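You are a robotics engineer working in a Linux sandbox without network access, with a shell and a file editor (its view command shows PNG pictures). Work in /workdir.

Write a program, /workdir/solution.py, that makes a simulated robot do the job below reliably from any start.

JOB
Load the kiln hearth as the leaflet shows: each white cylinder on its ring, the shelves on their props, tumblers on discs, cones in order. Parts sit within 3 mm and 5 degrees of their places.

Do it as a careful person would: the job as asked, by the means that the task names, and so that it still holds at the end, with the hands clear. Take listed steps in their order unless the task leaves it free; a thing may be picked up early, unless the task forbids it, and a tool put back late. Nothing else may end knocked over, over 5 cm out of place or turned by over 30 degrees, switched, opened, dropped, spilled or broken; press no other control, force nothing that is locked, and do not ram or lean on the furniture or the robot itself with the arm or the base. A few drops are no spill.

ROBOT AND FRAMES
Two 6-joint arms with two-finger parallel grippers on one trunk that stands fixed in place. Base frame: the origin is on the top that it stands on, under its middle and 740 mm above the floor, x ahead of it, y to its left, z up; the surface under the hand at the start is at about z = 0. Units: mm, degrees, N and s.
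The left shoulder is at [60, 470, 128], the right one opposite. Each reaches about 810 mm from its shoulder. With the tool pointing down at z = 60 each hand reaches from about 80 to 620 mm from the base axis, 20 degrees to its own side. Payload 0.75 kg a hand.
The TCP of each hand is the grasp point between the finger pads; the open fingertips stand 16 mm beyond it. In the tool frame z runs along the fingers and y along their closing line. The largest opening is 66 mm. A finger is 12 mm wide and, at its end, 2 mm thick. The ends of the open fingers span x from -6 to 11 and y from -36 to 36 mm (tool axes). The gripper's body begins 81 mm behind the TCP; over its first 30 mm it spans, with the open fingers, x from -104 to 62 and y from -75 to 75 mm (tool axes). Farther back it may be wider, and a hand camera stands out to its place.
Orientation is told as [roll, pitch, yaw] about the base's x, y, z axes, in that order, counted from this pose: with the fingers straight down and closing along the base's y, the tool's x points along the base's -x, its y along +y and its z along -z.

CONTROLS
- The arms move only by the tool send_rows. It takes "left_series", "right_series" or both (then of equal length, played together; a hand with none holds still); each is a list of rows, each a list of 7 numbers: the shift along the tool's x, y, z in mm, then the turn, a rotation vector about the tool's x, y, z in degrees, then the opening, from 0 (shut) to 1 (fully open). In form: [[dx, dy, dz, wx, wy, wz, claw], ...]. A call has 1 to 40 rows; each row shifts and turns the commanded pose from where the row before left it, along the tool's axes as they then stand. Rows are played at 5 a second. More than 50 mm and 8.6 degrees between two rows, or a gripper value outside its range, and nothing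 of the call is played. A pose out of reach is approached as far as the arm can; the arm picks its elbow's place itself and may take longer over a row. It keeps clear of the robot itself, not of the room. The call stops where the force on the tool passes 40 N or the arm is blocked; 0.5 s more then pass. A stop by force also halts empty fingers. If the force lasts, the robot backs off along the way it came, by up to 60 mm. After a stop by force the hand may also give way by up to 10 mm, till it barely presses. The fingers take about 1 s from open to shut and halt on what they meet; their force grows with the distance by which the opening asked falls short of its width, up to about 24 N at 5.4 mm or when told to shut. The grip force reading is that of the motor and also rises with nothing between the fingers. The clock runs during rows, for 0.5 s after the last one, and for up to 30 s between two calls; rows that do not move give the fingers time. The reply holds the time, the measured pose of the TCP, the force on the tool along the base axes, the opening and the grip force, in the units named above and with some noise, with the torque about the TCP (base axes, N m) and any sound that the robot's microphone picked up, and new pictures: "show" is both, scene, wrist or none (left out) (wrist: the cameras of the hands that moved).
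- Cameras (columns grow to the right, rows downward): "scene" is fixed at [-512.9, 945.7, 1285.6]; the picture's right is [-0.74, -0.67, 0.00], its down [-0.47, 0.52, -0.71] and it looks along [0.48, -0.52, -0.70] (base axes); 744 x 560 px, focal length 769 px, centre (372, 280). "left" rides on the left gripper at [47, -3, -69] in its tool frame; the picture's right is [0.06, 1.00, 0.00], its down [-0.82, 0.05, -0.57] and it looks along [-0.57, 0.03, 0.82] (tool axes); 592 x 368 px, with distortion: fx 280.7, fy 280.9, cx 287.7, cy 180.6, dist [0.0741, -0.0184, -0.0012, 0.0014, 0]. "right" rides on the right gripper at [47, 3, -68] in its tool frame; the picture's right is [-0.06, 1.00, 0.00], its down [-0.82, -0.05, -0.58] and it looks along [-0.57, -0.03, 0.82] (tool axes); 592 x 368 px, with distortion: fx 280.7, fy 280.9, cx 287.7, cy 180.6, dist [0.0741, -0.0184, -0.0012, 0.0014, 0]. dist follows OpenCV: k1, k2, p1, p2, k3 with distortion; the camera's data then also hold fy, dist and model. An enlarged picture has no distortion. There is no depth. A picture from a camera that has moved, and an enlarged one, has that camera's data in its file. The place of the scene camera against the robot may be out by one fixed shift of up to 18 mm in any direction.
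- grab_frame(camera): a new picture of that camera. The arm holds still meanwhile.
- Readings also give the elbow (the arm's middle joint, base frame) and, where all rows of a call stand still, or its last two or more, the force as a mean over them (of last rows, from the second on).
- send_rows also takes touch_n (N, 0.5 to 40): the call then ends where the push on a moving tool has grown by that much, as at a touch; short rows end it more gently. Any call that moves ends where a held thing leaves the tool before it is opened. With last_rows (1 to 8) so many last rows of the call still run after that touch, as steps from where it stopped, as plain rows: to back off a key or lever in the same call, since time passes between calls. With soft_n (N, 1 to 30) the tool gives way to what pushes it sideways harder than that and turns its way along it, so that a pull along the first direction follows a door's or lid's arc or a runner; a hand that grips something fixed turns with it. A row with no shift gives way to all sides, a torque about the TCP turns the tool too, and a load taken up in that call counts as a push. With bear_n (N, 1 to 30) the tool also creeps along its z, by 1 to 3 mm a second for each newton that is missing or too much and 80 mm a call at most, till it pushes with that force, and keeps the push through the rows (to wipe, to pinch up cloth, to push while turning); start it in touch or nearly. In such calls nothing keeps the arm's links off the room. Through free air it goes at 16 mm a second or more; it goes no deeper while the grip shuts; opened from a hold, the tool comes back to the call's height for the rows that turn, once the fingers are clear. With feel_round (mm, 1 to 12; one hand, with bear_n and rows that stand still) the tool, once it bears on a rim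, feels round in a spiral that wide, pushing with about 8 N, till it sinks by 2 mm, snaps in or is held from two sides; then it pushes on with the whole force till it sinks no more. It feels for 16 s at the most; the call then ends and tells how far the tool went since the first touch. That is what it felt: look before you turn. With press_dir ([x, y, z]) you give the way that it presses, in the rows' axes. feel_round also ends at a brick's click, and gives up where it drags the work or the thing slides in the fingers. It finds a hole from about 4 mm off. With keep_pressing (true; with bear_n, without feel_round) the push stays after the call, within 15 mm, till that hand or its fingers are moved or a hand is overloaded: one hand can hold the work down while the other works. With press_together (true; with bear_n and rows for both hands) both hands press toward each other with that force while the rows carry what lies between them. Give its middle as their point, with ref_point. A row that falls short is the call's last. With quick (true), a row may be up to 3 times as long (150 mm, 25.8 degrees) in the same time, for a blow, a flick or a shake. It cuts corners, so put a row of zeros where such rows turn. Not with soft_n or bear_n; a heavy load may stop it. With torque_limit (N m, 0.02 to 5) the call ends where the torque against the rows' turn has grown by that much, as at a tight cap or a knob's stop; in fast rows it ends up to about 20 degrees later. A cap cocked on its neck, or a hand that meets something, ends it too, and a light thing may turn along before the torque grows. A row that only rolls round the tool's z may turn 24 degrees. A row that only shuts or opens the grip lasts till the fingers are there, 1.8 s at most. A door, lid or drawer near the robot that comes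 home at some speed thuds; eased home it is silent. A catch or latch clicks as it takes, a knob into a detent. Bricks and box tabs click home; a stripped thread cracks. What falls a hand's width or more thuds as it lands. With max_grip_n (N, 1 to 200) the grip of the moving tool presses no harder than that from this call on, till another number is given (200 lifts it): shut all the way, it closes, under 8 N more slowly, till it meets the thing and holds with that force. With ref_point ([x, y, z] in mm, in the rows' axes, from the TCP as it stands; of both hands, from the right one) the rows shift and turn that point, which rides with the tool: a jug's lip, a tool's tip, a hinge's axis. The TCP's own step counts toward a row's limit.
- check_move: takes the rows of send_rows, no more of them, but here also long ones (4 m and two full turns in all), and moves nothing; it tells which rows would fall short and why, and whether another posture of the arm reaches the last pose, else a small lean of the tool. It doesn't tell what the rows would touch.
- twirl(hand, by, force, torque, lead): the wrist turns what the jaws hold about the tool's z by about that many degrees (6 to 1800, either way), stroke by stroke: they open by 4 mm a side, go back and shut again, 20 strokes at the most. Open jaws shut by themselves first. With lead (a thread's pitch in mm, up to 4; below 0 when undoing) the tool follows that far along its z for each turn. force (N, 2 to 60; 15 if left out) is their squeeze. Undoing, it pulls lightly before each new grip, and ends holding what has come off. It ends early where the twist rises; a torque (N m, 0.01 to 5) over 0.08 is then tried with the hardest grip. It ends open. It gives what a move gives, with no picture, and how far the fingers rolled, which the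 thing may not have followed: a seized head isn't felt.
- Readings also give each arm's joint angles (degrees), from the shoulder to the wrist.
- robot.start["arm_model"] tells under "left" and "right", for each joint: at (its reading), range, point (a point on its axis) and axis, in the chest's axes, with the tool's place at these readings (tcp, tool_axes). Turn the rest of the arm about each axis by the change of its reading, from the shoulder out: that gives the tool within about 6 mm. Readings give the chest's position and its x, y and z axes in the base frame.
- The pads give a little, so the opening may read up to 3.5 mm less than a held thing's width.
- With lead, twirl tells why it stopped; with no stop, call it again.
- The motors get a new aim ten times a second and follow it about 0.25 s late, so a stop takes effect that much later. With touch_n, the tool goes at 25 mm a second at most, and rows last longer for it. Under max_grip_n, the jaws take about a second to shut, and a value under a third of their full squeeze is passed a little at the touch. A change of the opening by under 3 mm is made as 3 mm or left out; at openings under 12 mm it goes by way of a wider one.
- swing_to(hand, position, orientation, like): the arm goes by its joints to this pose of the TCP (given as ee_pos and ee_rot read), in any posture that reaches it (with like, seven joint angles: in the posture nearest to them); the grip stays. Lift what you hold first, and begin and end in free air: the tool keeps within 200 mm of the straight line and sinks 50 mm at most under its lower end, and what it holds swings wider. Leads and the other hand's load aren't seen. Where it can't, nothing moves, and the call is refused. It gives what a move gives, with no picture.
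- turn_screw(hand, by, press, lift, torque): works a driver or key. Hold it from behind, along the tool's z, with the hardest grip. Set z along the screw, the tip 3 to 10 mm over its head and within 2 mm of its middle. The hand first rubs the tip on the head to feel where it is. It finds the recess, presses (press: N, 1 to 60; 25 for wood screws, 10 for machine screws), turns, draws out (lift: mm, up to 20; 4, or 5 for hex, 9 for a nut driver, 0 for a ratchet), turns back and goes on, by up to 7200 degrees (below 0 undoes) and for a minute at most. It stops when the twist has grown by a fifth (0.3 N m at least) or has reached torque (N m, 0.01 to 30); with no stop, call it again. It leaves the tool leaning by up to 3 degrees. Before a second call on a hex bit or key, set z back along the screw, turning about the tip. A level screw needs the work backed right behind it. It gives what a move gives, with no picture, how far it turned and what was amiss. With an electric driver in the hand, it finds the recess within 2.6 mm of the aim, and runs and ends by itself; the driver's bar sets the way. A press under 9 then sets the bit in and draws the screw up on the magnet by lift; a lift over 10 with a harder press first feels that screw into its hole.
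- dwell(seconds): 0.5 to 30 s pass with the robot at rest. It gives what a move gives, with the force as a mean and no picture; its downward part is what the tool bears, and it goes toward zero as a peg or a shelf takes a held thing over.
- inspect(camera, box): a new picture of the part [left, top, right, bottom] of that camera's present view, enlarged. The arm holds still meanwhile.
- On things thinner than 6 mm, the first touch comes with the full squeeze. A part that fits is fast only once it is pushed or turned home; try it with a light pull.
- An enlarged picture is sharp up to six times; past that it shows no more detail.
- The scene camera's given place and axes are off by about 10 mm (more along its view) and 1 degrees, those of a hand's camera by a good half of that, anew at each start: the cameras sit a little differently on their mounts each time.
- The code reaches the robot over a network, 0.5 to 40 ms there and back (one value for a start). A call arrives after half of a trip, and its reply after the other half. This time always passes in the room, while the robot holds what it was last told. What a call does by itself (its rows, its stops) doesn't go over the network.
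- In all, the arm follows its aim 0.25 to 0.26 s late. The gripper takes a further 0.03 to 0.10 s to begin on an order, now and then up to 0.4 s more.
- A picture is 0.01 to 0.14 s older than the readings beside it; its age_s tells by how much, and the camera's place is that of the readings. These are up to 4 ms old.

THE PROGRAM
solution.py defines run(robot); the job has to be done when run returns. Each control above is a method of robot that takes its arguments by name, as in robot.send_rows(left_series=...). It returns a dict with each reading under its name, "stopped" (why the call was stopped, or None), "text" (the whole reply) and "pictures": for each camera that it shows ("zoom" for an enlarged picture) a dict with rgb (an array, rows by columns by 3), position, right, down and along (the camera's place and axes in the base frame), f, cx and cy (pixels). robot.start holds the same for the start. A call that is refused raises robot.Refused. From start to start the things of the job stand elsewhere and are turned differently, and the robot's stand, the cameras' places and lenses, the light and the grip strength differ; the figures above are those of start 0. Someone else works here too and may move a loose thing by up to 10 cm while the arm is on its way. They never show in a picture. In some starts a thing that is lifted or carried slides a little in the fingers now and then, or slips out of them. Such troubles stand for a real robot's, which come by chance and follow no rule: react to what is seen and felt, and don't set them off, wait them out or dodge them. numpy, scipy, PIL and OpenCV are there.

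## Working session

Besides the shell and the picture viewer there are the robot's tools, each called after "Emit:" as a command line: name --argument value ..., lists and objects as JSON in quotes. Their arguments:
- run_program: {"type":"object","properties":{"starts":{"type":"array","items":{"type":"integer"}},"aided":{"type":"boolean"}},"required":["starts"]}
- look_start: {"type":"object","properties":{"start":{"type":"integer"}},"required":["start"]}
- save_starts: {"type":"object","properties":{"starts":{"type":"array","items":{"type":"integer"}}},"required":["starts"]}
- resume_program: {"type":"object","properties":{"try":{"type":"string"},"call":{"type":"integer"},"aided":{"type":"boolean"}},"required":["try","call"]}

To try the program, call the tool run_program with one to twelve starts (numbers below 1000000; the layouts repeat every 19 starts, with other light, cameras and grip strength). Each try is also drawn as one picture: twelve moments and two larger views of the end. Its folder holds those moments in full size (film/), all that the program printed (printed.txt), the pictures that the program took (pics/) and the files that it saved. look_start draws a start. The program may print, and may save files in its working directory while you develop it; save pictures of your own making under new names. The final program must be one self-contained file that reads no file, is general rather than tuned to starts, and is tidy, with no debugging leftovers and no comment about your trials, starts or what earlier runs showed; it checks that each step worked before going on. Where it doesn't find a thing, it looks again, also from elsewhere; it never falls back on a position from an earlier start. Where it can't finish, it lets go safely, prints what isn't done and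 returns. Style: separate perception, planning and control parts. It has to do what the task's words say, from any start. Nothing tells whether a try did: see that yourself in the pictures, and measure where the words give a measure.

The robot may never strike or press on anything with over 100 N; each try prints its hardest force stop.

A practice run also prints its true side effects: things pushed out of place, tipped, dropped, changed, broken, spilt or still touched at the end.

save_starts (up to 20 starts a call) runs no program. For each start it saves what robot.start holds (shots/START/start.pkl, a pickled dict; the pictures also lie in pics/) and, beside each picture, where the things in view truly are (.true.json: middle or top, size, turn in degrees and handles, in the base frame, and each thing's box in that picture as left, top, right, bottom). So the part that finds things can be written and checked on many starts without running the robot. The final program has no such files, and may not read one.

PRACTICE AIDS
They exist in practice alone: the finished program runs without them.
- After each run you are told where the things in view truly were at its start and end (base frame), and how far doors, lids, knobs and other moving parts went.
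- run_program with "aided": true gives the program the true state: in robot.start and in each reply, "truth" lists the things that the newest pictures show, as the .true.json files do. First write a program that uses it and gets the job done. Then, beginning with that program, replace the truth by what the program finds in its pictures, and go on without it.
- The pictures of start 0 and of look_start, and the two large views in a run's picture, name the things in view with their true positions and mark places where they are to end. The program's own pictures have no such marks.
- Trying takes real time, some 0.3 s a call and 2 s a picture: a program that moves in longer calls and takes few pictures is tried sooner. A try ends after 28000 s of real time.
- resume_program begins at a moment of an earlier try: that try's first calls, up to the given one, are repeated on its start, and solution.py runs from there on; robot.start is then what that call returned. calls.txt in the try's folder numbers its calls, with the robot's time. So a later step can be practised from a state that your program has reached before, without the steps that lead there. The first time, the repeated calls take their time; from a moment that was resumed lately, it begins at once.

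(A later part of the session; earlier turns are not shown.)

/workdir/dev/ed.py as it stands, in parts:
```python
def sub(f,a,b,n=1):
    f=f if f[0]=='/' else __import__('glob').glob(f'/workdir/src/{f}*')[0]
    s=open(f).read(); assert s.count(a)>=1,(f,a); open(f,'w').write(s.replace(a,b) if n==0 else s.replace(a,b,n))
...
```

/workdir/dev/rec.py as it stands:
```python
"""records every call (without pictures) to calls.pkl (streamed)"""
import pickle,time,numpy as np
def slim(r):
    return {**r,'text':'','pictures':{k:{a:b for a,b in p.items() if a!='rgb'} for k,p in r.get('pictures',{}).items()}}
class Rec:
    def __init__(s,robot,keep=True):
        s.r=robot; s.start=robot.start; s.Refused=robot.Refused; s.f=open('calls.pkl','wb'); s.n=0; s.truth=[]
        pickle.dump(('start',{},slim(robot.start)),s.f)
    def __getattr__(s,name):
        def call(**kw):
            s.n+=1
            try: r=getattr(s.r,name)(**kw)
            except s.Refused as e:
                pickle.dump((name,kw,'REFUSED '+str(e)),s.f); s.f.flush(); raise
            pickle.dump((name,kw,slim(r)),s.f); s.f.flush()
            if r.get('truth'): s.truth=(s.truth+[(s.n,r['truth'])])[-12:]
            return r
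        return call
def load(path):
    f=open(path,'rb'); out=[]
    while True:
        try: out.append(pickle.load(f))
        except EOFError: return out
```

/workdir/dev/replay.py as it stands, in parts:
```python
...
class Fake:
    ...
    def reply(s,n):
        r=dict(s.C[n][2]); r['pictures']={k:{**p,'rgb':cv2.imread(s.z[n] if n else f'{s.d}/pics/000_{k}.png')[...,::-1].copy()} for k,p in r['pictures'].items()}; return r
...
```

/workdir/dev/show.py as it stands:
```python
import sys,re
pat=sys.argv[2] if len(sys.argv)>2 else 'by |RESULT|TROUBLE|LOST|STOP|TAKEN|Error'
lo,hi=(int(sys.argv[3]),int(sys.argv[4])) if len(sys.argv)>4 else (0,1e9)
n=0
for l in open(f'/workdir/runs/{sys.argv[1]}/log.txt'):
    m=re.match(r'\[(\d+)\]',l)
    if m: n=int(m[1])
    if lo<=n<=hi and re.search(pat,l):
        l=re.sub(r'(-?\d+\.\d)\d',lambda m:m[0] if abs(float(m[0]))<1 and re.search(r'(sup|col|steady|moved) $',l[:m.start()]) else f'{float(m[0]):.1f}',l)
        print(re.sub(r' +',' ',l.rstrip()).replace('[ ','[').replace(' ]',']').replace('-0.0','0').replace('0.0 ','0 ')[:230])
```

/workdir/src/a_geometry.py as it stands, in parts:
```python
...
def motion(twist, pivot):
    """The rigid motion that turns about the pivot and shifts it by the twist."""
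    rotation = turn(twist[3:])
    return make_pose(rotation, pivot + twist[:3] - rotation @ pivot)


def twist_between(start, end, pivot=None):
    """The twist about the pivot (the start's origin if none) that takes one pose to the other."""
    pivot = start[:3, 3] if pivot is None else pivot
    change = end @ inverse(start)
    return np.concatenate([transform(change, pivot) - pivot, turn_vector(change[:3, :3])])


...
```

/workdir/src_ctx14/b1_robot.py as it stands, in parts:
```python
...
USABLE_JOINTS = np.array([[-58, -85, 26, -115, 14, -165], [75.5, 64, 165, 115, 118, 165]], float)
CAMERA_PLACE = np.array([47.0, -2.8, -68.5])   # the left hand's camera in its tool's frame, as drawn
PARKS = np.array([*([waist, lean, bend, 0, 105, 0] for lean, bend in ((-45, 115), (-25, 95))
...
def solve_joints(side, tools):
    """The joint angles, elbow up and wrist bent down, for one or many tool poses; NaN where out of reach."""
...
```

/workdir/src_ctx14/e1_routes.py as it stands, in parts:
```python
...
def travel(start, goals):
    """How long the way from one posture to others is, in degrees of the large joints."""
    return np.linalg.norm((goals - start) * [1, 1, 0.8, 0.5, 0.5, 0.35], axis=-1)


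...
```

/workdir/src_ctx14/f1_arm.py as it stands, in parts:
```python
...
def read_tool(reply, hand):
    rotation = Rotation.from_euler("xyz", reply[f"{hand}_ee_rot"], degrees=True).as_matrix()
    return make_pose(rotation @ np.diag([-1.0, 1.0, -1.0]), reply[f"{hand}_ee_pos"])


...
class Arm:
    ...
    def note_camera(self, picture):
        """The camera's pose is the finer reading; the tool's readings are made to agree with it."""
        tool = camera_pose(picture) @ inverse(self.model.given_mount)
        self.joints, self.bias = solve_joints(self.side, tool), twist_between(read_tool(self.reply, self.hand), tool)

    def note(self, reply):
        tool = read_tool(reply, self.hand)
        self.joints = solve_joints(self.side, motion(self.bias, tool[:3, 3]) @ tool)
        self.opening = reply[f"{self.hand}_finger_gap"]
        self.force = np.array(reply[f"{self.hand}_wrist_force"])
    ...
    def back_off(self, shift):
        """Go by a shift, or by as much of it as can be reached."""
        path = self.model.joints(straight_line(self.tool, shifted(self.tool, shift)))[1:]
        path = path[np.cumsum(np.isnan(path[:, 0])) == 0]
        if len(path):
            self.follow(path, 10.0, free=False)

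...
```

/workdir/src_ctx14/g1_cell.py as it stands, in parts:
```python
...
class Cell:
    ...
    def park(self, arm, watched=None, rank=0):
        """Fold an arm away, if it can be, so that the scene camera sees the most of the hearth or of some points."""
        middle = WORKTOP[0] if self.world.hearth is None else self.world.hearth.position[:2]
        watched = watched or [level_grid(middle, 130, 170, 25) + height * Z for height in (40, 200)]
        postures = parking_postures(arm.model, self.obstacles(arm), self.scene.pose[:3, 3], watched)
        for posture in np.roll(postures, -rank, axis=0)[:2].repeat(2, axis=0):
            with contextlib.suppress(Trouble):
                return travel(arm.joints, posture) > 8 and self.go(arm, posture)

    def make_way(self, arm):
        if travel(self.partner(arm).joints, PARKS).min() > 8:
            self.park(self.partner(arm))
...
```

```bash
cd /workdir; cat > /tmp/n1.py <<'EOF'
import sys; sys.path.insert(0,'/workdir/dev')
from lib import *
from rec import load
from ck import ck
C=load('/workdir/runs/038_start213/calls.pkl')
for i in range(2941,len(C)):
    n,kw,r=C[i]
    if n in('send_rows','swing_to'):
        h='left' if 'left_series' in kw or kw.get('hand')=='left' else 'right'
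        if h=='right':
            print(i,n,h,len(kw.get(h+'_series',[])), r if isinstance(r,str) else (r[h+'_joint angles'],r['stopped'],r[h+'_ee_pos']))
            if not isinstance(r,str): print(solve_joints(SIDES[h],read_tool(r,h)))
    else: print(i,n,kw.get('camera'),end='; ')
EOF
python /tmp/n1.py; cat dev/ck.py; sed -n 1,120p src/c_vision.py | grep -n "class\|def "; grep -n "note_camera" -B12 -A6 src/c_vision.py src/d1_calibration.py | head -90
```

```text
2941 send_rows right 11 ([1.0, -46.6, 0.0, 115.3, 0.0, 105.1, 1.1], None, [184.0, -468.0, 287.9])
[  0.97 -46.72 115.35  -0.03 105.08   1.16]
2942 send_rows right 19 ([71.9, 35.2, 0.0, 42.0, -16.7, 99.2, 64.3], None, [276.9, 11.2, 214.3])
[ 71.93  35.03  42.17 -16.77  99.15  64.32]
2943 inspect right; 2944 send_rows right 8 ([71.9, 46.0, 0.0, 12.5, -18.5, 116.2, 58.2], None, [277.7, 12.7, 259.4])
[ 71.93  44.83  14.72 -18.44 115.15  58.68]
2946 inspect left; 2947 inspect left; 2948 inspect left; 2949 inspect left; 2951 inspect left; 2952 inspect left; 2953 inspect left; 2954 inspect left; 2956 inspect scene; 2957 inspect scene; 2958 inspect scene; 2959 inspect scene; 2961 inspect left; 2962 inspect left; 2963 inspect left; 2964 inspect left; 2966 inspect left; 2967 inspect left; 2968 inspect left; 2969 inspect left; 2971 inspect left; 2972 inspect left; 2973 inspect left; 2974 inspect left; 2976 inspect left; 2977 inspect left; 2978 inspect left; 2979 inspect left; 2981 inspect left; 2982 inspect left; 2983 inspect left; 2984 inspect left; 2986 inspect left; 2987 inspect left; 2988 inspect left; 2989 inspect left; 2991 inspect left; 2992 inspect left; 2993 inspect left; 2994 inspect left; """offline access to checkpoints: job=ck('023_start21',1196)"""
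import os,sys; sys.path.insert(0,'/workdir/dev'); os.makedirs('/tmp/ck',exist_ok=True); os.chdir('/tmp/ck')
import live
from live import *
def ck(run,n):
    live.ST['robot']=type('R',(),{'n':0})()
    return undump(f'/workdir/runs/{run}/ck/{n}.pkl')
12:def camera_pose(picture):
17:def sample(image, pixels):
22:class View:
25:    def __init__(self, picture, pose, blockers=(), neutral=(0.0, 0.0)):
44:    def eye(self):
47:    def move(self, pose):
53:    def clear(self):
61:    def project(self, points):
66:    def rays(self, pixels):
70:    def on_level(self, pixels, z):
74:    def contains(self, points, border=3):
78:    def open_to(self, points, others):
87:    def sees(self, points, others=(), margin=1.0):
94:    def tints(self, points):
101:    def edge_normals(self, points, tangents):
110:    def edge_strength(self, pixels, normals):
118:@dataclass
119:class Edges:
src/d1_calibration.py-54-    DRIFT = np.diag(np.repeat([1.0, 0.3], 3) ** 2)
src/d1_calibration.py-55-
src/d1_calibration.py-56-    def __init__(self, robot, arm, arms):
src/d1_calibration.py-57-        super().__init__(robot, arm.hand, arms)
src/d1_calibration.py-58-        self.arm = arm
src/d1_calibration.py-59-
src/d1_calibration.py-60-    @property
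src/d1_calibration.py-61-    def pose(self):
src/d1_calibration.py-62-        return self.arm.model.camera(self.arm.joints)
src/d1_calibration.py-63-
src/d1_calibration.py-64-    def view_of_box(self, box):
src/d1_calibration.py-65-        arm, picture = self.arm, self.picture(box)
src/d1_calibration.py:66:        arm.note_camera(picture)
src/d1_calibration.py-67-        fingers = [Body(solids_shape(*body.shape.solids[:2]), body.pose) for body in arm.bodies()[-2:]]
src/d1_calibration.py-68-        others = [body for other in self.arms if other is not arm for body in other.bodies()]
src/d1_calibration.py-69-        return View(picture, self.pose, fingers + others + STAND, self.neutral)
src/d1_calibration.py-70-
src/d1_calibration.py-71-
src/d1_calibration.py-72-def level_grid(centre, half_x, half_y, step):
```

```bash
cd /workdir; cp -r src src_ctx15; cd dev; python - <<'EOF'
from ed import *
sub('f1','''        self.joints, self.bias = solve_joints(self.side, tool), twist_between(read_tool(self.reply, self.hand), tool)

    def note(self, reply):
        tool = read_tool(reply, self.hand)
        self.joints = solve_joints(self.side, motion(self.bias, tool[:3, 3]) @ tool)
''','''        self.bias = twist_between(read_tool(self.reply, self.hand), tool)
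        self.note(self.reply)

    def note(self, reply):
        tool = read_tool(reply, self.hand)
        self.joints = solve_joints(self.side, motion(self.bias, tool[:3, 3]) @ tool)
        if np.isnan(self.joints).any():   # the arm is stretched so far that the pose tells its angles poorly
            self.joints = np.delete(reply[f"{self.hand}_joint angles"], 2)
''')
sub('f1','''        path = path[np.cumsum(np.isnan(path[:, 0])) == 0]
''','''        path = path[np.logical_and.accumulate(path[:, 2] > STRAIGHTEST)]
''')
sub('b1','''CAMERA_PLACE =''','''STRAIGHTEST = 19.0     # the elbow's least angle on the way back from something
CAMERA_PLACE =''')
sub('g1','''        for posture in np.roll(postures, -rank, axis=0)[:2].repeat(2, axis=0):
            with contextlib.suppress(Trouble):
                return travel(arm.joints, posture) > 8 and self.go(arm, posture)
''','''        for posture in np.roll(postures, -rank, axis=0)[:2].repeat(2, axis=0):
            with contextlib.suppress(Trouble):
                if travel(arm.joints, posture) > 8:
                    self.go(arm, posture)
                return
''')
EOF
cd ..; grep -n "def twist_between" -A12 src/a_geometry.py; grep -n "def motion" -A8 src/a_geometry.py; echo 3 > more.txt
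```

```text
92:def twist_between(start, end, pivot=None):
93-    """The twist about the pivot (the start's origin if none) that takes one pose to the other."""
94-    pivot = start[:3, 3] if pivot is None else pivot
95-    change = end @ inverse(start)
96-    return np.concatenate([transform(change, pivot) - pivot, turn_vector(change[:3, :3])])
97-
98-
99-def blend(start, end, share):
100-    return motion(twist_between(start, end) * share, start[:3, 3]) @ start
101-
102-
103-def straight_line(start, end, spacing=8.0):
104-    steps = int(np.linalg.norm(twist_between(start, end) * [1, 1, 1, 3, 3, 3]) / spacing) + 1
86:def motion(twist, pivot):
87-    """The rigid motion that turns about the pivot and shifts it by the twist."""
88-    rotation = turn(twist[3:])
89-    return make_pose(rotation, pivot + twist[:3] - rotation @ pivot)
90-
91-
92-def twist_between(start, end, pivot=None):
93-    """The twist about the pivot (the start's origin if none) that takes one pose to the other."""
94-    pivot = start[:3, 3] if pivot is None else pivot
```

Emit:
resume_program --try "037_start161" --call 304

```text
start 161: the program ran to its end; ended at 768 s after 330 calls; force stops 0; side effects: none; picture: runs/044_start161/film.png
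truly, at the start (base frame, mm): kiln hearth middle [338.0, -56.0, 23.0], turned -93.0 degrees; shelf prop middle [169.0, 61.0, 38.0], turned -34.0 degrees; shelf prop middle [157.0, 323.0, 38.0], turned 31.0 degrees; shelf prop middle [272.0, 137.0, 47.0], turned -69.0 degrees; shelf prop middle [296.0, 266.0, 47.0], turned -155.0 degrees; narrow porcelain cylinder middle [447.0, -311.0, 39.0], turned -59.0 degrees; medium porcelain cylinder middle [301.0, -288.0, 36.0], turned 24.0 degrees; wide porcelain cylinder middle [370.0, -521.0, 29.0], turned 91.0 degrees; kiln shelf middle [462.0, 225.0, 22.0], turned -90.0 degrees; firing disc middle [113.0, -300.0, 4.0], turned -39.0 degrees; dipped tumbler middle [563.0, -334.0, 26.0], turned -41.0 degrees; kiln shelf middle [372.0, 225.0, 22.0], turned -90.0 degrees; firing disc middle [305.0, -362.0, 13.0], turned -90.0 degrees; dipped tumbler middle [382.0, -362.0, 35.0], turned -90.0 degrees; cone plaque middle [250.0, -579.0, 7.0], turned 156.0 degrees; witness cone middle [459.0, -461.0, 39.0], turned 24.0 degrees
truly, at the end (base frame, mm): kiln hearth middle [338.0, -56.0, 23.0], turned -93.0 degrees; shelf prop middle [391.0, -153.0, 79.0], turned -93.0 degrees; shelf prop middle [401.0, 35.0, 79.0], turned -93.0 degrees; shelf prop middle [306.0, -149.0, 79.0], turned -93.0 degrees; shelf prop middle [315.0, 39.0, 79.0], turned 87.0 degrees; narrow porcelain cylinder middle [312.0, -14.0, 76.0], turned -80.0 degrees; medium porcelain cylinder middle [307.0, -89.0, 73.0], turned 40.0 degrees; wide porcelain cylinder middle [396.0, -59.0, 70.0], turned -157.0 degrees; kiln shelf middle [462.0, 225.0, 22.0], turned -90.0 degrees; firing disc middle [113.0, -300.0, 4.0], turned -39.0 degrees; dipped tumbler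 middle [563.0, -334.0, 26.0], turned -41.0 degrees; kiln shelf middle [372.0, 225.0, 22.0], turned -90.0 degrees; firing disc middle [305.0, -362.0, 13.0], turned -90.0 degrees; dipped tumbler middle [382.0, -362.0, 35.0], turned -90.0 degrees; cone plaque middle [250.0, -579.0, 7.0], turned 156.0 degrees; witness cone middle [459.0, -461.0, 39.0], turned 24.0 degrees
                                              ^^^^^^^^^^^^^^^^^^^^^^^^^^^^^^
RuntimeError: dev done

loaded 7
```

```bash
cd /workdir; grep -vE "settled|near |held steady|drift|afar|lowered" runs/044_start161/log.txt | cut -c1-190 | tail -70
```

```text
left_wrist_torque: [-0.11, -0.16, -0.02]
left_finger_gap: 0.0
left_gripper_force: 23.6
left_joint angles: [61.4, 16.3, 0.0, 96.7, 9.8, 70.0, 64.4]
left_elbow: [127.9, 345.9, 399.0]
right_ee_pos: [188.0, -469.4, 288.9]
right_ee_rot: [0.3, -6.3, 0.5]
right_wrist_force: [0.2, 0.4, -0.1]
right_wrist_torque: [0.01, 0.05, 0.0]
right_finger_gap: 64.6
right_gripper_force: 0.0
right_joint angles: [-0.4, -45.9, 0.0, 114.8, 0.4, 104.8, -0.8]
right_elbow: [-114.0, -468.9, 380.1]
left joints allow a turn about the tool's z of: [240.0, -110.0]
chest position: [0.1, 0.0, 128.1]
chest axes: [[1.0, 0.0, 0.0], [0.0, 1.0, 0.0], [0.0, 0.0, 1.0]]
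stopped in row 11 (left hand): the held thing left the tool; the commanded pose is now the measured one
[521] TROUBLE the left arm stopped: stopped in row 11 (left hand): the held thing left the tool; the commanded pose is now the measured one
[522] LOST the prop slipped out
[541]   found prop [223.34 101.48  22.19] tilt 90 sup 0.88 col 0.95
[553]   check narrow cylinder 0.33 sup 0.72/165
[553]   check wide cylinder 0.11 sup 0.71/267
[553]   check medium cylinder 0.22 sup 0.76/193
[553]   check rear right prop 0.38 sup 0.83/294
[553]   check front right prop 0.31 sup 0.81/217
[553]   check rear left prop 0.25 sup 0.84/221
[553] CHECKPOINT t=667 cpu=31 mem=392
[553] front left prop: prop at [223.34 101.48  22.36] by left tilt 10 skew 0 cost 17.2 final False to [160. 180.  13.]
[555]    sight [-0.28  0.26 -0.16 -0.14 -0.2  -0.11] sup 0.87 ev 85
[559]    sight [ 0.18  0.2  -0.19  0.28  0.45  0.  ] sup 0.84 ev 78
[562]    sight [-0.18 -0.08 -0.18  0.24  0.06  0.02] sup 0.80 ev 73
[565]    at grasp [ 0.7  -1.27  1.07 -0.26 -0.09  0.13]
[566]    gap 53.6 of 54.0 [ 0.61 -1.38  1.07 -0.26 -0.09  0.13]
[567]    closed [ 0.08  0.24  0.05 -0.07 -0.04  0.42] sup 0.79 ev 65
[578]    at goal [-0.09  0.11  0.22  0.08  0.   -0.15]
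[581]    sight [-0.12 -0.02  0.1  -0.04 -0.   -0.09] sup 0.93 ev 86
[581] CHECKPOINT t=701 cpu=35 mem=392
[581] front left prop: prop at [159.88 179.98  13.03] by left tilt 40 skew 0 cost 8.7 final True to [315.2  40.1  78.5]
[583]    sight [ 0.11  0.23  0.3   0.15 -0.08 -0.06] sup 0.88 ev 85
[585]    sight [ 0.11 -0.05 -0.31 -0.05  0.04  0.  ] sup 0.87 ev 56
[589]    sight [-0.39 -0.21 -0.25  0.02 -0.02 -0.01] sup 0.88 ev 80
[592]    at grasp [ 0.59 -0.75  0.69 -0.06  0.02 -0.37]
[593]    gap 53.6 of 54.0 [ 0.89 -0.95  0.88  0.07  0.1  -0.1 ]
[594]    closed [ 0.08  0.02 -0.09  0.21  0.04  0.11] sup 0.84 ev 78
[617]    at goal [-0.35  0.14  0.03  0.16 -0.03 -0.26]
[622]    sight [-0.17  0.17 -0.32 -0.03  0.01 -0.36] sup 0.80 ev 87
[622] RESULT front left prop 0.2 mm 0.4 deg
[634]   check narrow cylinder 0.32 sup 0.76/149
[634]   check wide cylinder 0.13 sup 0.73/277
[634]   check medium cylinder 0.22 sup 0.76/219
[634]   check rear right prop 0.36 sup 0.81/271
[634]   check front right prop 0.30 sup 0.76/268
[634]   check rear left prop 0.24 sup 0.82/256
[634]   check front left prop 0.10 sup 0.77/98
[634] Traceback (most recent call last):
  File "solution.py", line 6, in run
    job.work()
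    ~~~~~~~~^^
  File "/workdir/src/h_job.py", line 93, in work
    self.advance(self.open_slots[0])
    ~~~~~~~~~~~~^^^^^^^^^^^^^^^^^^^^
  File "/workdir/src/h_job.py", line 64, in advance
    checkpoint(self)  # dev
    ~~~~~~~~~~^^^^^^
  File "/workdir/dev/live.py", line 40, in checkpoint
    if len(job.world.loaded)>=ST.get('until',99): raise RuntimeError('dev done')
                                                  ^^^^^^^^^^^^^^^^^^^^^^^^^^^^^^
RuntimeError: dev done

[634] END 7 t=768 cpu=40 mem=392
```

Emit:
resume_program --try "038_start213" --call 713

```text
start 213: the program ran to its end; ended at 1660 s after 747 calls; force stops 1, the hardest at 40 N; side effects: none; picture: runs/045_start213/film.png
truly, at the start (base frame, mm): kiln hearth middle [342.0, -73.0, 23.0], turned -101.0 degrees; shelf prop middle [169.0, 213.0, 38.0], turned -56.0 degrees; shelf prop middle [272.0, 114.0, 47.0], turned -179.0 degrees; shelf prop middle [166.0, 364.0, 38.0], turned 23.0 degrees; shelf prop middle [581.0, 296.0, 38.0], turned 32.0 degrees; narrow porcelain cylinder middle [334.0, -538.0, 30.0], turned 108.0 degrees; medium porcelain cylinder middle [393.0, -442.0, 36.0], turned 123.0 degrees; wide porcelain cylinder middle [421.0, -643.0, 24.0], turned -109.0 degrees; kiln shelf middle [462.0, 225.0, 22.0], turned -90.0 degrees; firing disc middle [565.0, -517.0, 4.0], turned -91.0 degrees; dipped tumbler middle [587.0, -384.0, 26.0], turned -134.0 degrees; kiln shelf middle [372.0, 225.0, 22.0], turned -90.0 degrees; firing disc middle [431.0, -269.0, 13.0], turned -13.0 degrees; dipped tumbler middle [382.0, -362.0, 35.0], turned -90.0 degrees; cone plaque middle [184.0, -313.0, 13.0], turned 18.0 degrees; witness cone middle [177.0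, -419.0, 30.0], turned 89.0 degrees
truly, at the end (base frame, mm): kiln hearth middle [342.0, -73.0, 23.0], turned -101.0 degrees; shelf prop middle [332.0, 24.0, 79.0], turned 80.0 degrees; shelf prop middle [382.0, -176.0, 79.0], turned 79.0 degrees; shelf prop middle [412.0, -16.0, 59.0], turned -100.0 degrees; shelf prop middle [296.0, -160.0, 79.0], turned -101.0 degrees; narrow porcelain cylinder middle [322.0, -30.0, 76.0], turned 14.0 degrees; medium porcelain cylinder middle [308.0, -101.0, 73.0], turned -179.0 degrees; wide porcelain cylinder middle [399.0, -84.0, 70.0], turned 170.0 degrees; kiln shelf middle [430.0, 102.0, 49.0], turned -100.0 degrees; firing disc middle [565.0, -517.0, 4.0], turned -91.0 degrees; dipped tumbler middle [587.0, -384.0, 26.0], turned -134.0 degrees; kiln shelf middle [372.0, 225.0, 22.0], turned -90.0 degrees; firing disc middle [431.0, -269.0, 13.0], turned -13.0 degrees; dipped tumbler middle [382.0, -362.0, 35.0], turned -90.0 degrees; cone plaque middle [184.0, -313.0, 13.0], turned 18.0 degrees; witness cone middle [177.0, -419.0, 30.0], turned 89.0 degrees
                                                ^^^^^^^^^^^^^^^^^^^^^^^^^^^^^
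RuntimeError: dev cap

loaded 6
```

```bash
cd /workdir; grep -vE "settled|near |held steady|drift|afar|lowered|^(left|right|chest|time)|check " runs/044_start161/log.txt | cut -c1-190 | head -90 | tail -52; echo ======; grep -vE "settled|near |held steady|drift|afar|lowered|^(left|right|chest|time)|check " runs/045_start213/log.txt | cut -c1-170 | head -120
```

```text
[417]    pushing [ 0.65 -1.7   1.03] [ 1.3 -2.4 -0.8]
[418]    pushing [ 1.71 -1.99  2.29] [ 5.6 -6.9  1.2]
[419]    pushing [ 0.58 -1.69  2.87] [-1.4  2.7 -1.8]
[420] TROUBLE the prop was pushed aside
[421] LOST the prop was pushed aside
[439]   found prop [303.66 102.77  22.17] tilt 90 sup 0.82 col 0.95
[451] CHECKPOINT t=536 cpu=15 mem=342
[451] front left prop: prop at [303.66 102.77  22.41] by left tilt 0 skew 0 cost 15.8 final False to [210.66 102.77  22.41]
[453]    sight [ 0.08  0.22 -0.34  0.16  0.59 -0.16] sup 0.75 ev 39
[457]    sight [-0.12  0.13 -0.41 -0.04 -0.26 -0.03] sup 0.78 ev 21
[461]    sight [ 2.2  -0.05 -0.01  0.02  0.02  0.26] sup 0.82 ev 20
[463]    at grasp [ 0.28 -0.9   0.27 -0.23 -0.12 -0.08]
[464]    pushing [-0.28  0.51 -0.72] [ 1.2 -2.4 -0.8]
[465]    pushing [1.99 0.36 0.74] [-2.5  5.8 -2.7]
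[466]    pushing [2.35 0.58 1.91] [ 4.1 -3.5  0.8]
[467]    pushing [2.82 0.5  2.87] [-1.   4.9 -1.9]
[468]    pushing [2.89 0.42 3.66] [-2.9  4.8 -1.7]
[469]    pushing [3.76 0.04 4.42] [-1.5  6.9 -0.7]
[470]    pushing [ 4.75 -0.32  4.78] [ 6.5 -5.6  4.9]
[471]    pushing [ 3.27 -1.    4.87] [ 2.6 -1.2  3.1]
[472]    pushing [ 3.66 -1.18  4.75] [ 2.9 -0.8  1.4]
[473]    pushing [ 2.76 -1.16  4.63] [ 2.4 -1.1  1.4]
[474] TROUBLE the prop was pushed aside
[475] LOST the prop was pushed aside
[493]   found prop [226.43  99.43  22.59] tilt 90 sup 0.88 col 0.95
[505] CHECKPOINT t=610 cpu=23 mem=392
[505] front left prop: prop at [226.43  99.43  22.34] by left tilt 10 skew 0 cost 17.2 final False to [160. 180.  13.]
[507]    sight [ 0.22  0.01  0.04 -0.3   0.1  -0.01] sup 0.89 ev 83
[511]    sight [-0.23 -0.03 -0.4   0.2   0.16 -0.03] sup 0.85 ev 79
[514]    sight [-0.04 -0.01 -0.11  0.27  0.01 -0.02] sup 0.72 ev 59
[518]    at grasp [ 0.09 -0.37 -1.22  0.04  0.06  0.1 ]
[519]    gap 53.6 of 54.0 [-0.01 -0.38 -1.22  0.02  0.16  0.1 ]
[520]    closed [-0.18  0.7  -0.07 -0.02  0.07 -0.02] sup 0.79 ev 67
[521] STOP time_s: 632.4
stopped in row 11 (left hand): the held thing left the tool; the commanded pose is now the measured one
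[521] TROUBLE the left arm stopped: stopped in row 11 (left hand): the held thing left the tool; the commanded pose is now the measured one
[522] LOST the prop slipped out
[541]   found prop [223.34 101.48  22.19] tilt 90 sup 0.88 col 0.95
[553] CHECKPOINT t=667 cpu=31 mem=392
[553] front left prop: prop at [223.34 101.48  22.36] by left tilt 10 skew 0 cost 17.2 final False to [160. 180.  13.]
[555]    sight [-0.28  0.26 -0.16 -0.14 -0.2  -0.11] sup 0.87 ev 85
[559]    sight [ 0.18  0.2  -0.19  0.28  0.45  0.  ] sup 0.84 ev 78
[562]    sight [-0.18 -0.08 -0.18  0.24  0.06  0.02] sup 0.80 ev 73
[565]    at grasp [ 0.7  -1.27  1.07 -0.26 -0.09  0.13]
[566]    gap 53.6 of 54.0 [ 0.61 -1.38  1.07 -0.26 -0.09  0.13]
[567]    closed [ 0.08  0.24  0.05 -0.07 -0.04  0.42] sup 0.79 ev 65
[578]    at goal [-0.09  0.11  0.22  0.08  0.   -0.15]
[581]    sight [-0.12 -0.02  0.1  -0.04 -0.   -0.09] sup 0.93 ev 86
[581] CHECKPOINT t=701 cpu=35 mem=392
[581] front left prop: prop at [159.88 179.98  13.03] by left tilt 40 skew 0 cost 8.7 final True to [315.2  40.1  78.5]
[583]    sight [ 0.11  0.23  0.3   0.15 -0.08 -0.06] sup 0.88 ev 85
[585]    sight [ 0.11 -0.05 -0.31 -0.05  0.04  0.  ] sup 0.87 ev 56
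======
[0] RESUME /workdir/runs/038_start213/ck/713.pkl
[715] CHECKPOINT t=815 cpu=1 mem=129
[715] rear shelf: shelf at [464.26 114.25  27.88] by left tilt 46 skew 0 cost 10.8 final True to [400.97 -81.43 121.  ]
[717]    sight [-0.64  2.41  2.76 -0.02  0.02 -0.12] sup 0.95 ev 140
[721]    sight [-0.12 -0.   -0.65 -0.02 -0.01  0.01] sup 0.97 ev 88
[726]    sight [-0.33 -0.06 -1.22 -0.01 -0.   -0.03] sup 0.97 ev 56
[729]    at grasp [-0.6   0.13 -1.52 -0.03  0.23  0.03]
[730]    gap 57.5 of 58.0 [-0.28  0.04 -1.11 -0.16  0.05 -0.09]
[731]    closed [-0.09  0.12  0.09  0.18 -0.03 -0.18] sup 0.97 ev 50
[752]    at goal [-0.14  0.16  1.58  0.05  0.    0.17]
[757]    sight [ 0.89 -1.3  -1.27  0.03 -0.04  0.04] sup 0.16 ev 57
[757] TROUBLE the shelf is not where it should be
[758] LOST the shelf is not where it should be
[868]   found shelf [478.78  29.15  42.  ] tilt 34 sup 0.61 col 0.77
[892] FAULT wide cylinder inf
[892] FAULT rear left prop inf
[907]   found wide cylinder [397.67 -99.56  70.37] tilt 0 sup 0.85 col 0.76
[907]   found prop [409.63 -25.01  61.95] tilt 100 sup 0.49 col 0.80
[1002]   found prop [441.01 159.27  17.66] tilt 91 sup 0.52 col 0.54
[1002] CHECKPOINT t=1105 cpu=220 mem=528
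[1002] wide cylinder: wide cylinder at [397.67 -99.56  70.  ] by right tilt 10 skew 0 cost 1.4 final True to [400.97 -81.43  70.  ]
[1004]    sight [-0.1   0.27 -0.5  -0.02  0.   -0.02] sup 0.74 ev 86
[1008]    sight [-0.14 -0.27  0.38 -0.07  0.04  0.01] sup 0.72 ev 83
[1011]    sight [ 0.15  0.29 -0.02  0.01  0.05 -0.  ] sup 0.68 ev 80
[1014]    at grasp [ 0.03 -0.48 -1.1  -0.1   0.42 -0.21]
[1015]    gap 53.4 of 56.0 [ 0.23 -0.27 -0.58 -0.1   0.32 -0.23]
[1016]    closed [ 0.4   0.08 -0.46  0.41 -0.62  0.07] sup 0.66 ev 73
[1029]    in the way [ 2.57  1.13 21.1   1.53 -1.38 -0.51]
[1032]    at goal [ 2.19  1.71 22.73 10.68 -1.99 -0.34]
[1041] TROUBLE the wide cylinder keeps moving in the fingers
[1053]    at goal [ 1.18  0.54  0.18  0.77 -1.31  0.31]
[1056]    sight [ 1.53  1.18 -0.54  0.06 -0.02  0.38] sup 0.75 ev 92
[1069] CHECKPOINT t=1209 cpu=225 mem=528
[1069] wide cylinder: wide cylinder at [ 471.53 -438.82   33.  ] by right tilt 10 skew 0 cost 2.1 final True to [400.97 -81.43  70.  ]
[1071]    sight [-0.63  0.23 -0.02  0.03  0.05 -0.16] sup 0.81 ev 108
[1075]    sight [-0.09 -0.03  0.22  0.03  0.02 -0.91] sup 0.75 ev 88
[1079]    sight [-0.01 -0.12  0.18  0.02 -0.02 -2.69] sup 0.70 ev 102
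[1084]    at grasp [ 0.02 -0.17 -2.26  0.16  0.13 -0.03]
[1085]    gap 53.8 of 56.0 [ 0.33 -0.36 -2.14  0.15  0.03 -0.12]
[1086]    closed [-0.02  0.34 -0.14 -0.19 -0.08  0.01] sup 0.68 ev 97
[1099]    in the way [ 1.83 -0.16 17.2   1.21 -1.39 -0.16]
[1102]    at goal [ 2.58  1.07 22.14 13.96 -5.31 -0.43]
[1116]    in the way [ 4.99  1.56 22.9   1.74 -2.04 -0.08]
[1119]    at goal [ 5.11  1.55 24.01  6.16 -0.73 -1.35]
[1133]    in the way [ 4.56  0.84 21.61  1.4  -1.92 -0.25]
[1136]    at goal [ 4.07  1.16 23.66  5.08 -0.45 -2.19]
[1145] STOP time_s: 1287.0
stops so far: 1, the hardest at 40 N
stopped in row 6 (right hand): the force on the tool passed its limit at 40 N (the readings are from after the stop); the commanded pose is now the measured one
[1145] TROUBLE the right arm stopped: stopped in row 6 (right hand): the force on the tool passed its limit at 40 N (the readings are from after the stop); the commanded 
[1160]    at goal [ 1.16  0.09  0.98  0.06 -0.25 -0.05]
[1163]    sight [ 0.96  0.4  -1.33  0.03  0.03  0.  ] sup 0.72 ev 87
[1176] CHECKPOINT t=1326 cpu=233 mem=528
[1176] wide cylinder: wide cylinder at [ 470.96 -429.6    33.  ] by right tilt 30 skew 0 cost 3.0 final True to [400.97 -81.43  70.  ]
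[1178]    sight [-0.25  0.5  -0.1  -0.04 -0.01  0.  ] sup 0.80 ev 101
[1182]    sight [ 0.07 -0.16  0.23  0.    0.01 -0.  ] sup 0.79 ev 99
[1186]    sight [-0.17  0.17 -0.04  0.05  0.04 -0.  ] sup 0.74 ev 93
[1190]    at grasp [ 0.45 -0.08  0.41  0.27 -0.03  0.1 ]
[1191]    gap 54.4 of 56.0 [ 0.45 -0.08  0.51  0.18 -0.17  0.3 ]
[1192]    closed [ 0.11  0.01 -0.01  0.27  0.01  0.16] sup 0.70 ev 87
[1205]    in the way [ 4.58 -0.94  8.01  0.24 -0.74 -0.11]
[1208]    at goal [ 4.77  4.07 10.86 39.48 -7.82  0.29]
[1226]    at goal [-0.04 -0.91  0.72 -0.11 -0.09 -0.28]
[1231]    sight [-0.02 -0.87  0.32  0.1   0.04  2.  ] sup 0.71 ev 153
[1231] RESULT wide cylinder 0.9 mm 0.0 deg
[1231] CHECKPOINT t=1385 cpu=237 mem=528
[1231] rear left prop: shelf at [478.78  29.15  42.  ] by left tilt 15 skew 0 cost 46.8 final False to [495.24 -10.57  42.  ]
[1234]    sight [-8.08 -0.27 -0.15 -2.24  0.11 -8.47] sup 0.38 ev 30
[1234] TROUBLE the shelf is not where it should be
[1235] LOST the shelf is not where it should be
[1253]   found shelf [419.81  40.25  70.36] tilt 18 sup 0.51 col 0.73
[1328]   found shelf [480.87  30.84  40.54] tilt 34 sup 0.55 col 0.78
[1328] CHECKPOINT t=1484 cpu=336 mem=615
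[1328] rear left prop: shelf at [480.87  30.84  40.54] by right tilt 15 skew 0 cost 47.3 final False to [480.87  65.84  40.54]
[1330]    sight [-0.55 -0.43  0.12 -0.12 -0.31  1.71] sup 0.16 ev 3
[1334]    sight [-1.19 -0.74  0.    0.02 -0.09  0.33] sup 0.09 ev 3
[1334] TROUBLE the shelf is not where it should be
[1335] LOST the shelf is not where it should be
[1353]   found shelf [422.02  60.74  64.65] tilt 18 sup 0.51 col 0.78
[1448]   found shelf [422.64  61.55  64.24] tilt 18 sup 0.54 col 0.77
[1460] 6, in run
    job.work()
    ~~~~~~~~^^
  File "/workdir/src/h_job.py", line 93, in work
    self.advance(self.open_slots[0])
    ~~~~~~~~~~~~^^^^^^^^^^^^^^^^^^^^
  File "/workdir/src/h_job.py", line 64, in advance
    checkpoint(self)  # dev
    ~~~~~~~~~~^^^^^^
  File "/workdir/dev/live.py", line 39, in checkpoint
    if now()>ST.get('cap',2100) or len(job.planner.failures)-ST.get('fails0',0)>ST.get('fails',12): raise RuntimeError('dev cap')
                                                                                                    ^^^^^^^^^^^^^^^^^^^^^^^^^^^^^
RuntimeError: dev cap

[1460] END 6 t=1660 cpu=439 mem=615
```

View /workdir/runs/045_start213/film.png

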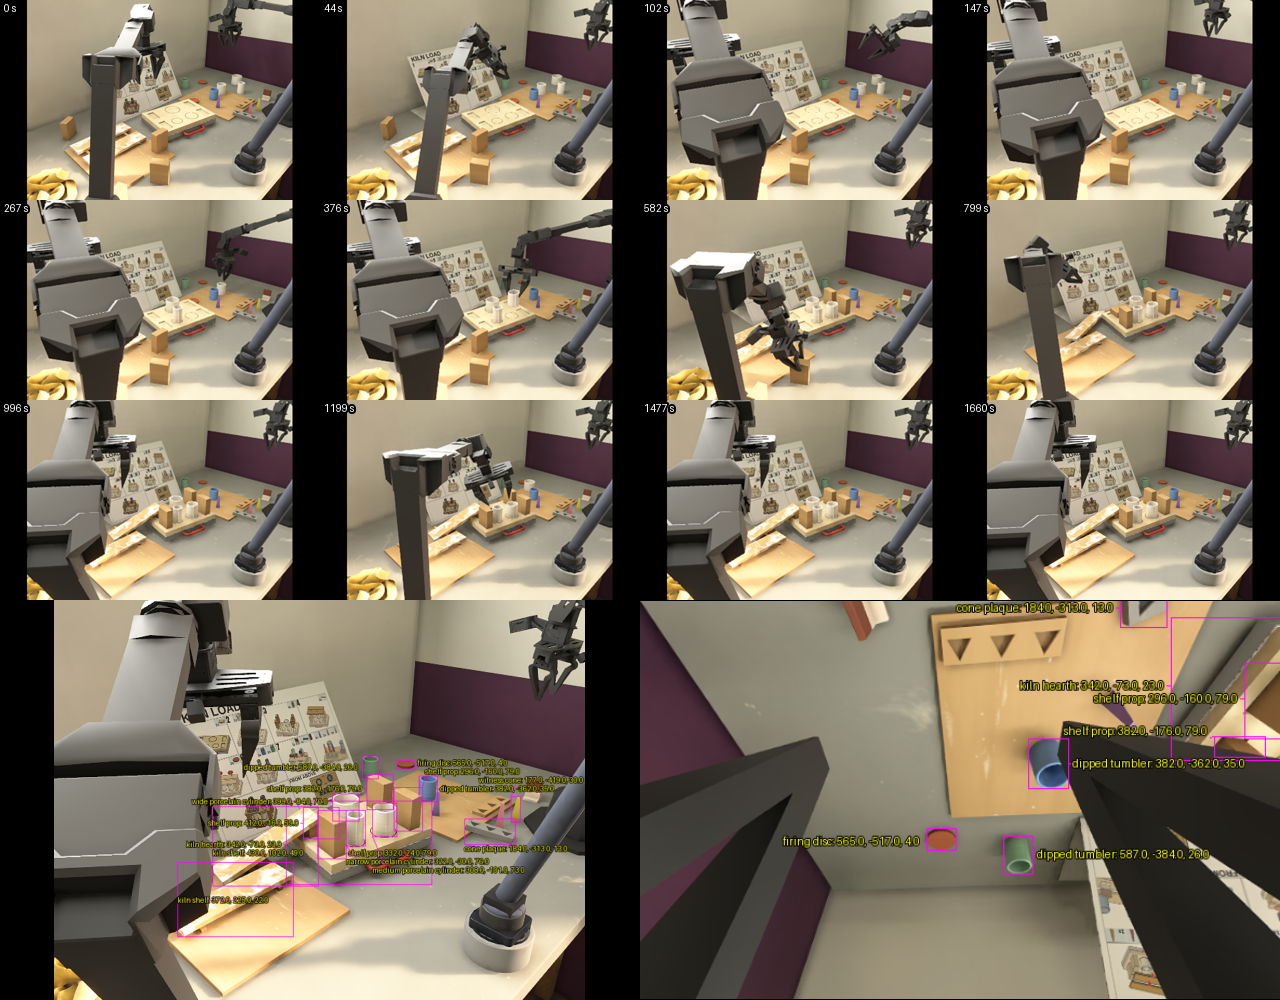

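```bash
cd /workdir; python dev/show.py 038_start213 '' 640 790 2>/dev/null | grep -vE "settled|near |held steady|^(left|right|chest|time)" | cut -c1-190 | head -70; sed -n 1,60p runs/045_start213/log.txt | grep -E "drift|afar|lowered|held|at goal|sight" | cut -c1-200
```

```text
[640] drift [-0.2 -0.3 -0.1 0.1 0 0.0] sup 0.72 ev 328 scene [-0.5 0.5 0.5] 0.8/319
[640] afar [0.2 -0.2 0.5 0 -0.1 0] 0.7/50
[650] lowered [-0.7 1.6 5.6] [0.8 -1.1 0 -0.3 -0.2 0.2] [-3.8 2. -1.7]
[653] drift [-0.1 0.4 -0.3 0 -0.1 0.1] sup 0.73 ev 266 scene [-0.8 0.9 0.8] 0.8/262
[653] afar [0 -0.1 0 0 0 0] 0.7/39
[653] at goal [0.6 -0.7 -0.3 -0.3 -0.1 0.0]
[658] drift [0.3 -0.2 0.1 0 0.1 -0.1] sup 0.75 ev 552 scene [-0.1 0.2 0.3] 0.8/300
[658] sight [0.7 -0.6 -0.2 -0.1 -0. 0.1] sup 0.89 ev 201
[658] RESULT front left prop 0.9 mm 0.1 deg
[670] check narrow cylinder 0.5 sup 0.74/182
[670] check wide cylinder 0.1 sup 0.70/288
[670] check medium cylinder 0.1 sup 0.78/198
[670] check rear right prop 0.2 sup 0.73/265
[670] check front right prop 0.2 sup 0.80/241
[670] check rear left prop 0.4 sup 0.74/213
[670] check front left prop 0.3 sup 0.70/190
[670] CHECKPOINT t=764 cpu=72 mem=492
[670] rear shelf: shelf at [462.2 227.9 22.] by left tilt 45 skew 0 cost 5.8 final True to [401.0 -81.4 121.]
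[672] sight [-0.1 0.8 2.2 0 0 -0.1] sup 0.97 ev 142
[676] sight [-0.1 0. -0.7 0 -0. 0] sup 0.97 ev 82
[682] sight [0 0. -0.8 0 -0. 0.0] sup 0.91 ev 49
[685] at grasp [-1.5 0.4 -1.8 0 0.4 0.2]
[686] gap 57.5 of 58.0 [-0.5 1.0 -1.0 0.1 0.3 0.1]
[687] closed [0.2 0.4 -0.2 0 -0.1 0] sup 0.88 ev 43
[692] FORCED DROP shelf [459.2 136.3 167.7]
[693] TROUBLE forced drop
[694] LOST the shelf slipped out
[713] found shelf [468.6 105.6 22.1] tilt 1 sup 0.58 col 0.67
[717]    sight [-0.64  2.41  2.76 -0.02  0.02 -0.12] sup 0.95 ev 140
[721]    sight [-0.12 -0.   -0.65 -0.02 -0.01  0.01] sup 0.97 ev 88
[726]    sight [-0.33 -0.06 -1.22 -0.01 -0.   -0.03] sup 0.97 ev 56
[733]    held steady 0.83/43 moved 0.87/46 [-0.14 -0.03  0.14  0.01  0.39  0.09] 
[735]    held steady 0.82/43 moved 0.88/47 [-0.17 -0.03  0.16  0.01  0.38  0.07] 
[738]    drift [-0.38  0.59 -0.23 -0.06 -0.01  0.08] sup 0.69 ev 205 scene [ 0.31 -0.22 -0.23] 0.50/338
[738]    held steady 0.83/43 moved 0.89/47 [-0.16 -0.03  0.15  0.01  0.34  0.07] 
[738]    afar [-0.78 -0.93 -1.49 -0.19  0.32 -0.03] 0.78/149
[742]    drift [ 0.14 -0.18  0.31 -0.09 -0.04 -0.09] sup 0.78 ev 224 scene [ 0.56 -0.49 -0.3 ] 0.59/424
[742]    held steady 0.32/15 moved 0.87/46 [ 0.21 -0.61 -1.72  0.23  0.03  0.25] TAKEN
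[742]    afar [-0.71 -1.08 -0.93  0.08  0.29 -0.15] 0.77/146
[749]    lowered [ 0.41 -0.16  3.88] [-0.27  0.04  1.89  0.04 -0.02  0.03] [-10.1  10.8  -7.2]
[752]    drift [-0.21 -0.1   0.09  0.03 -0.05 -0.05] sup 0.82 ev 243 scene [ 0.45 -0.37 -0.18] 0.63/419
[752]    held steady 0.28/13 moved 0.85/45 [-0.26 -0.49 -1.43  0.32 -0.01  0.05] TAKEN
[752]    afar [-0.74 -1.26 -0.8   0.05  0.23 -0.15] 0.75/137
[752]    at goal [-0.14  0.16  1.58  0.05  0.    0.17]
[757]    drift [ 0.22  0.01 -0.33 -0.01  0.1   0.01] sup 0.67 ev 490 scene [ 0.37 -0.17 -0.06] 0.56/370
[757]    sight [ 0.89 -1.3  -1.27  0.03 -0.04  0.04] sup 0.16 ev 57
[1004]    sight [-0.1   0.27 -0.5  -0.02  0.   -0.02] sup 0.74 ev 86
[1008]    sight [-0.14 -0.27  0.38 -0.07  0.04  0.01] sup 0.72 ev 83
[1011]    sight [ 0.15  0.29 -0.02  0.01  0.05 -0.  ] sup 0.68 ev 80
[1018]    held steady 0.67/75 moved 0.67/74 [ 0.05 -0.03  0.03  0.01 -0.11 -0.02] 
[1020]    held steady 0.70/78 moved 0.69/77 [ 0.03 -0.03 -0.02  0.02 -0.08 -0.01] 
[1023]    drift [-0.22  0.66 -0.05 -0.02 -0.2   0.09] sup 0.81 ev 398 scene [ 0.5  -0.49 -0.41] 0.71/348
```

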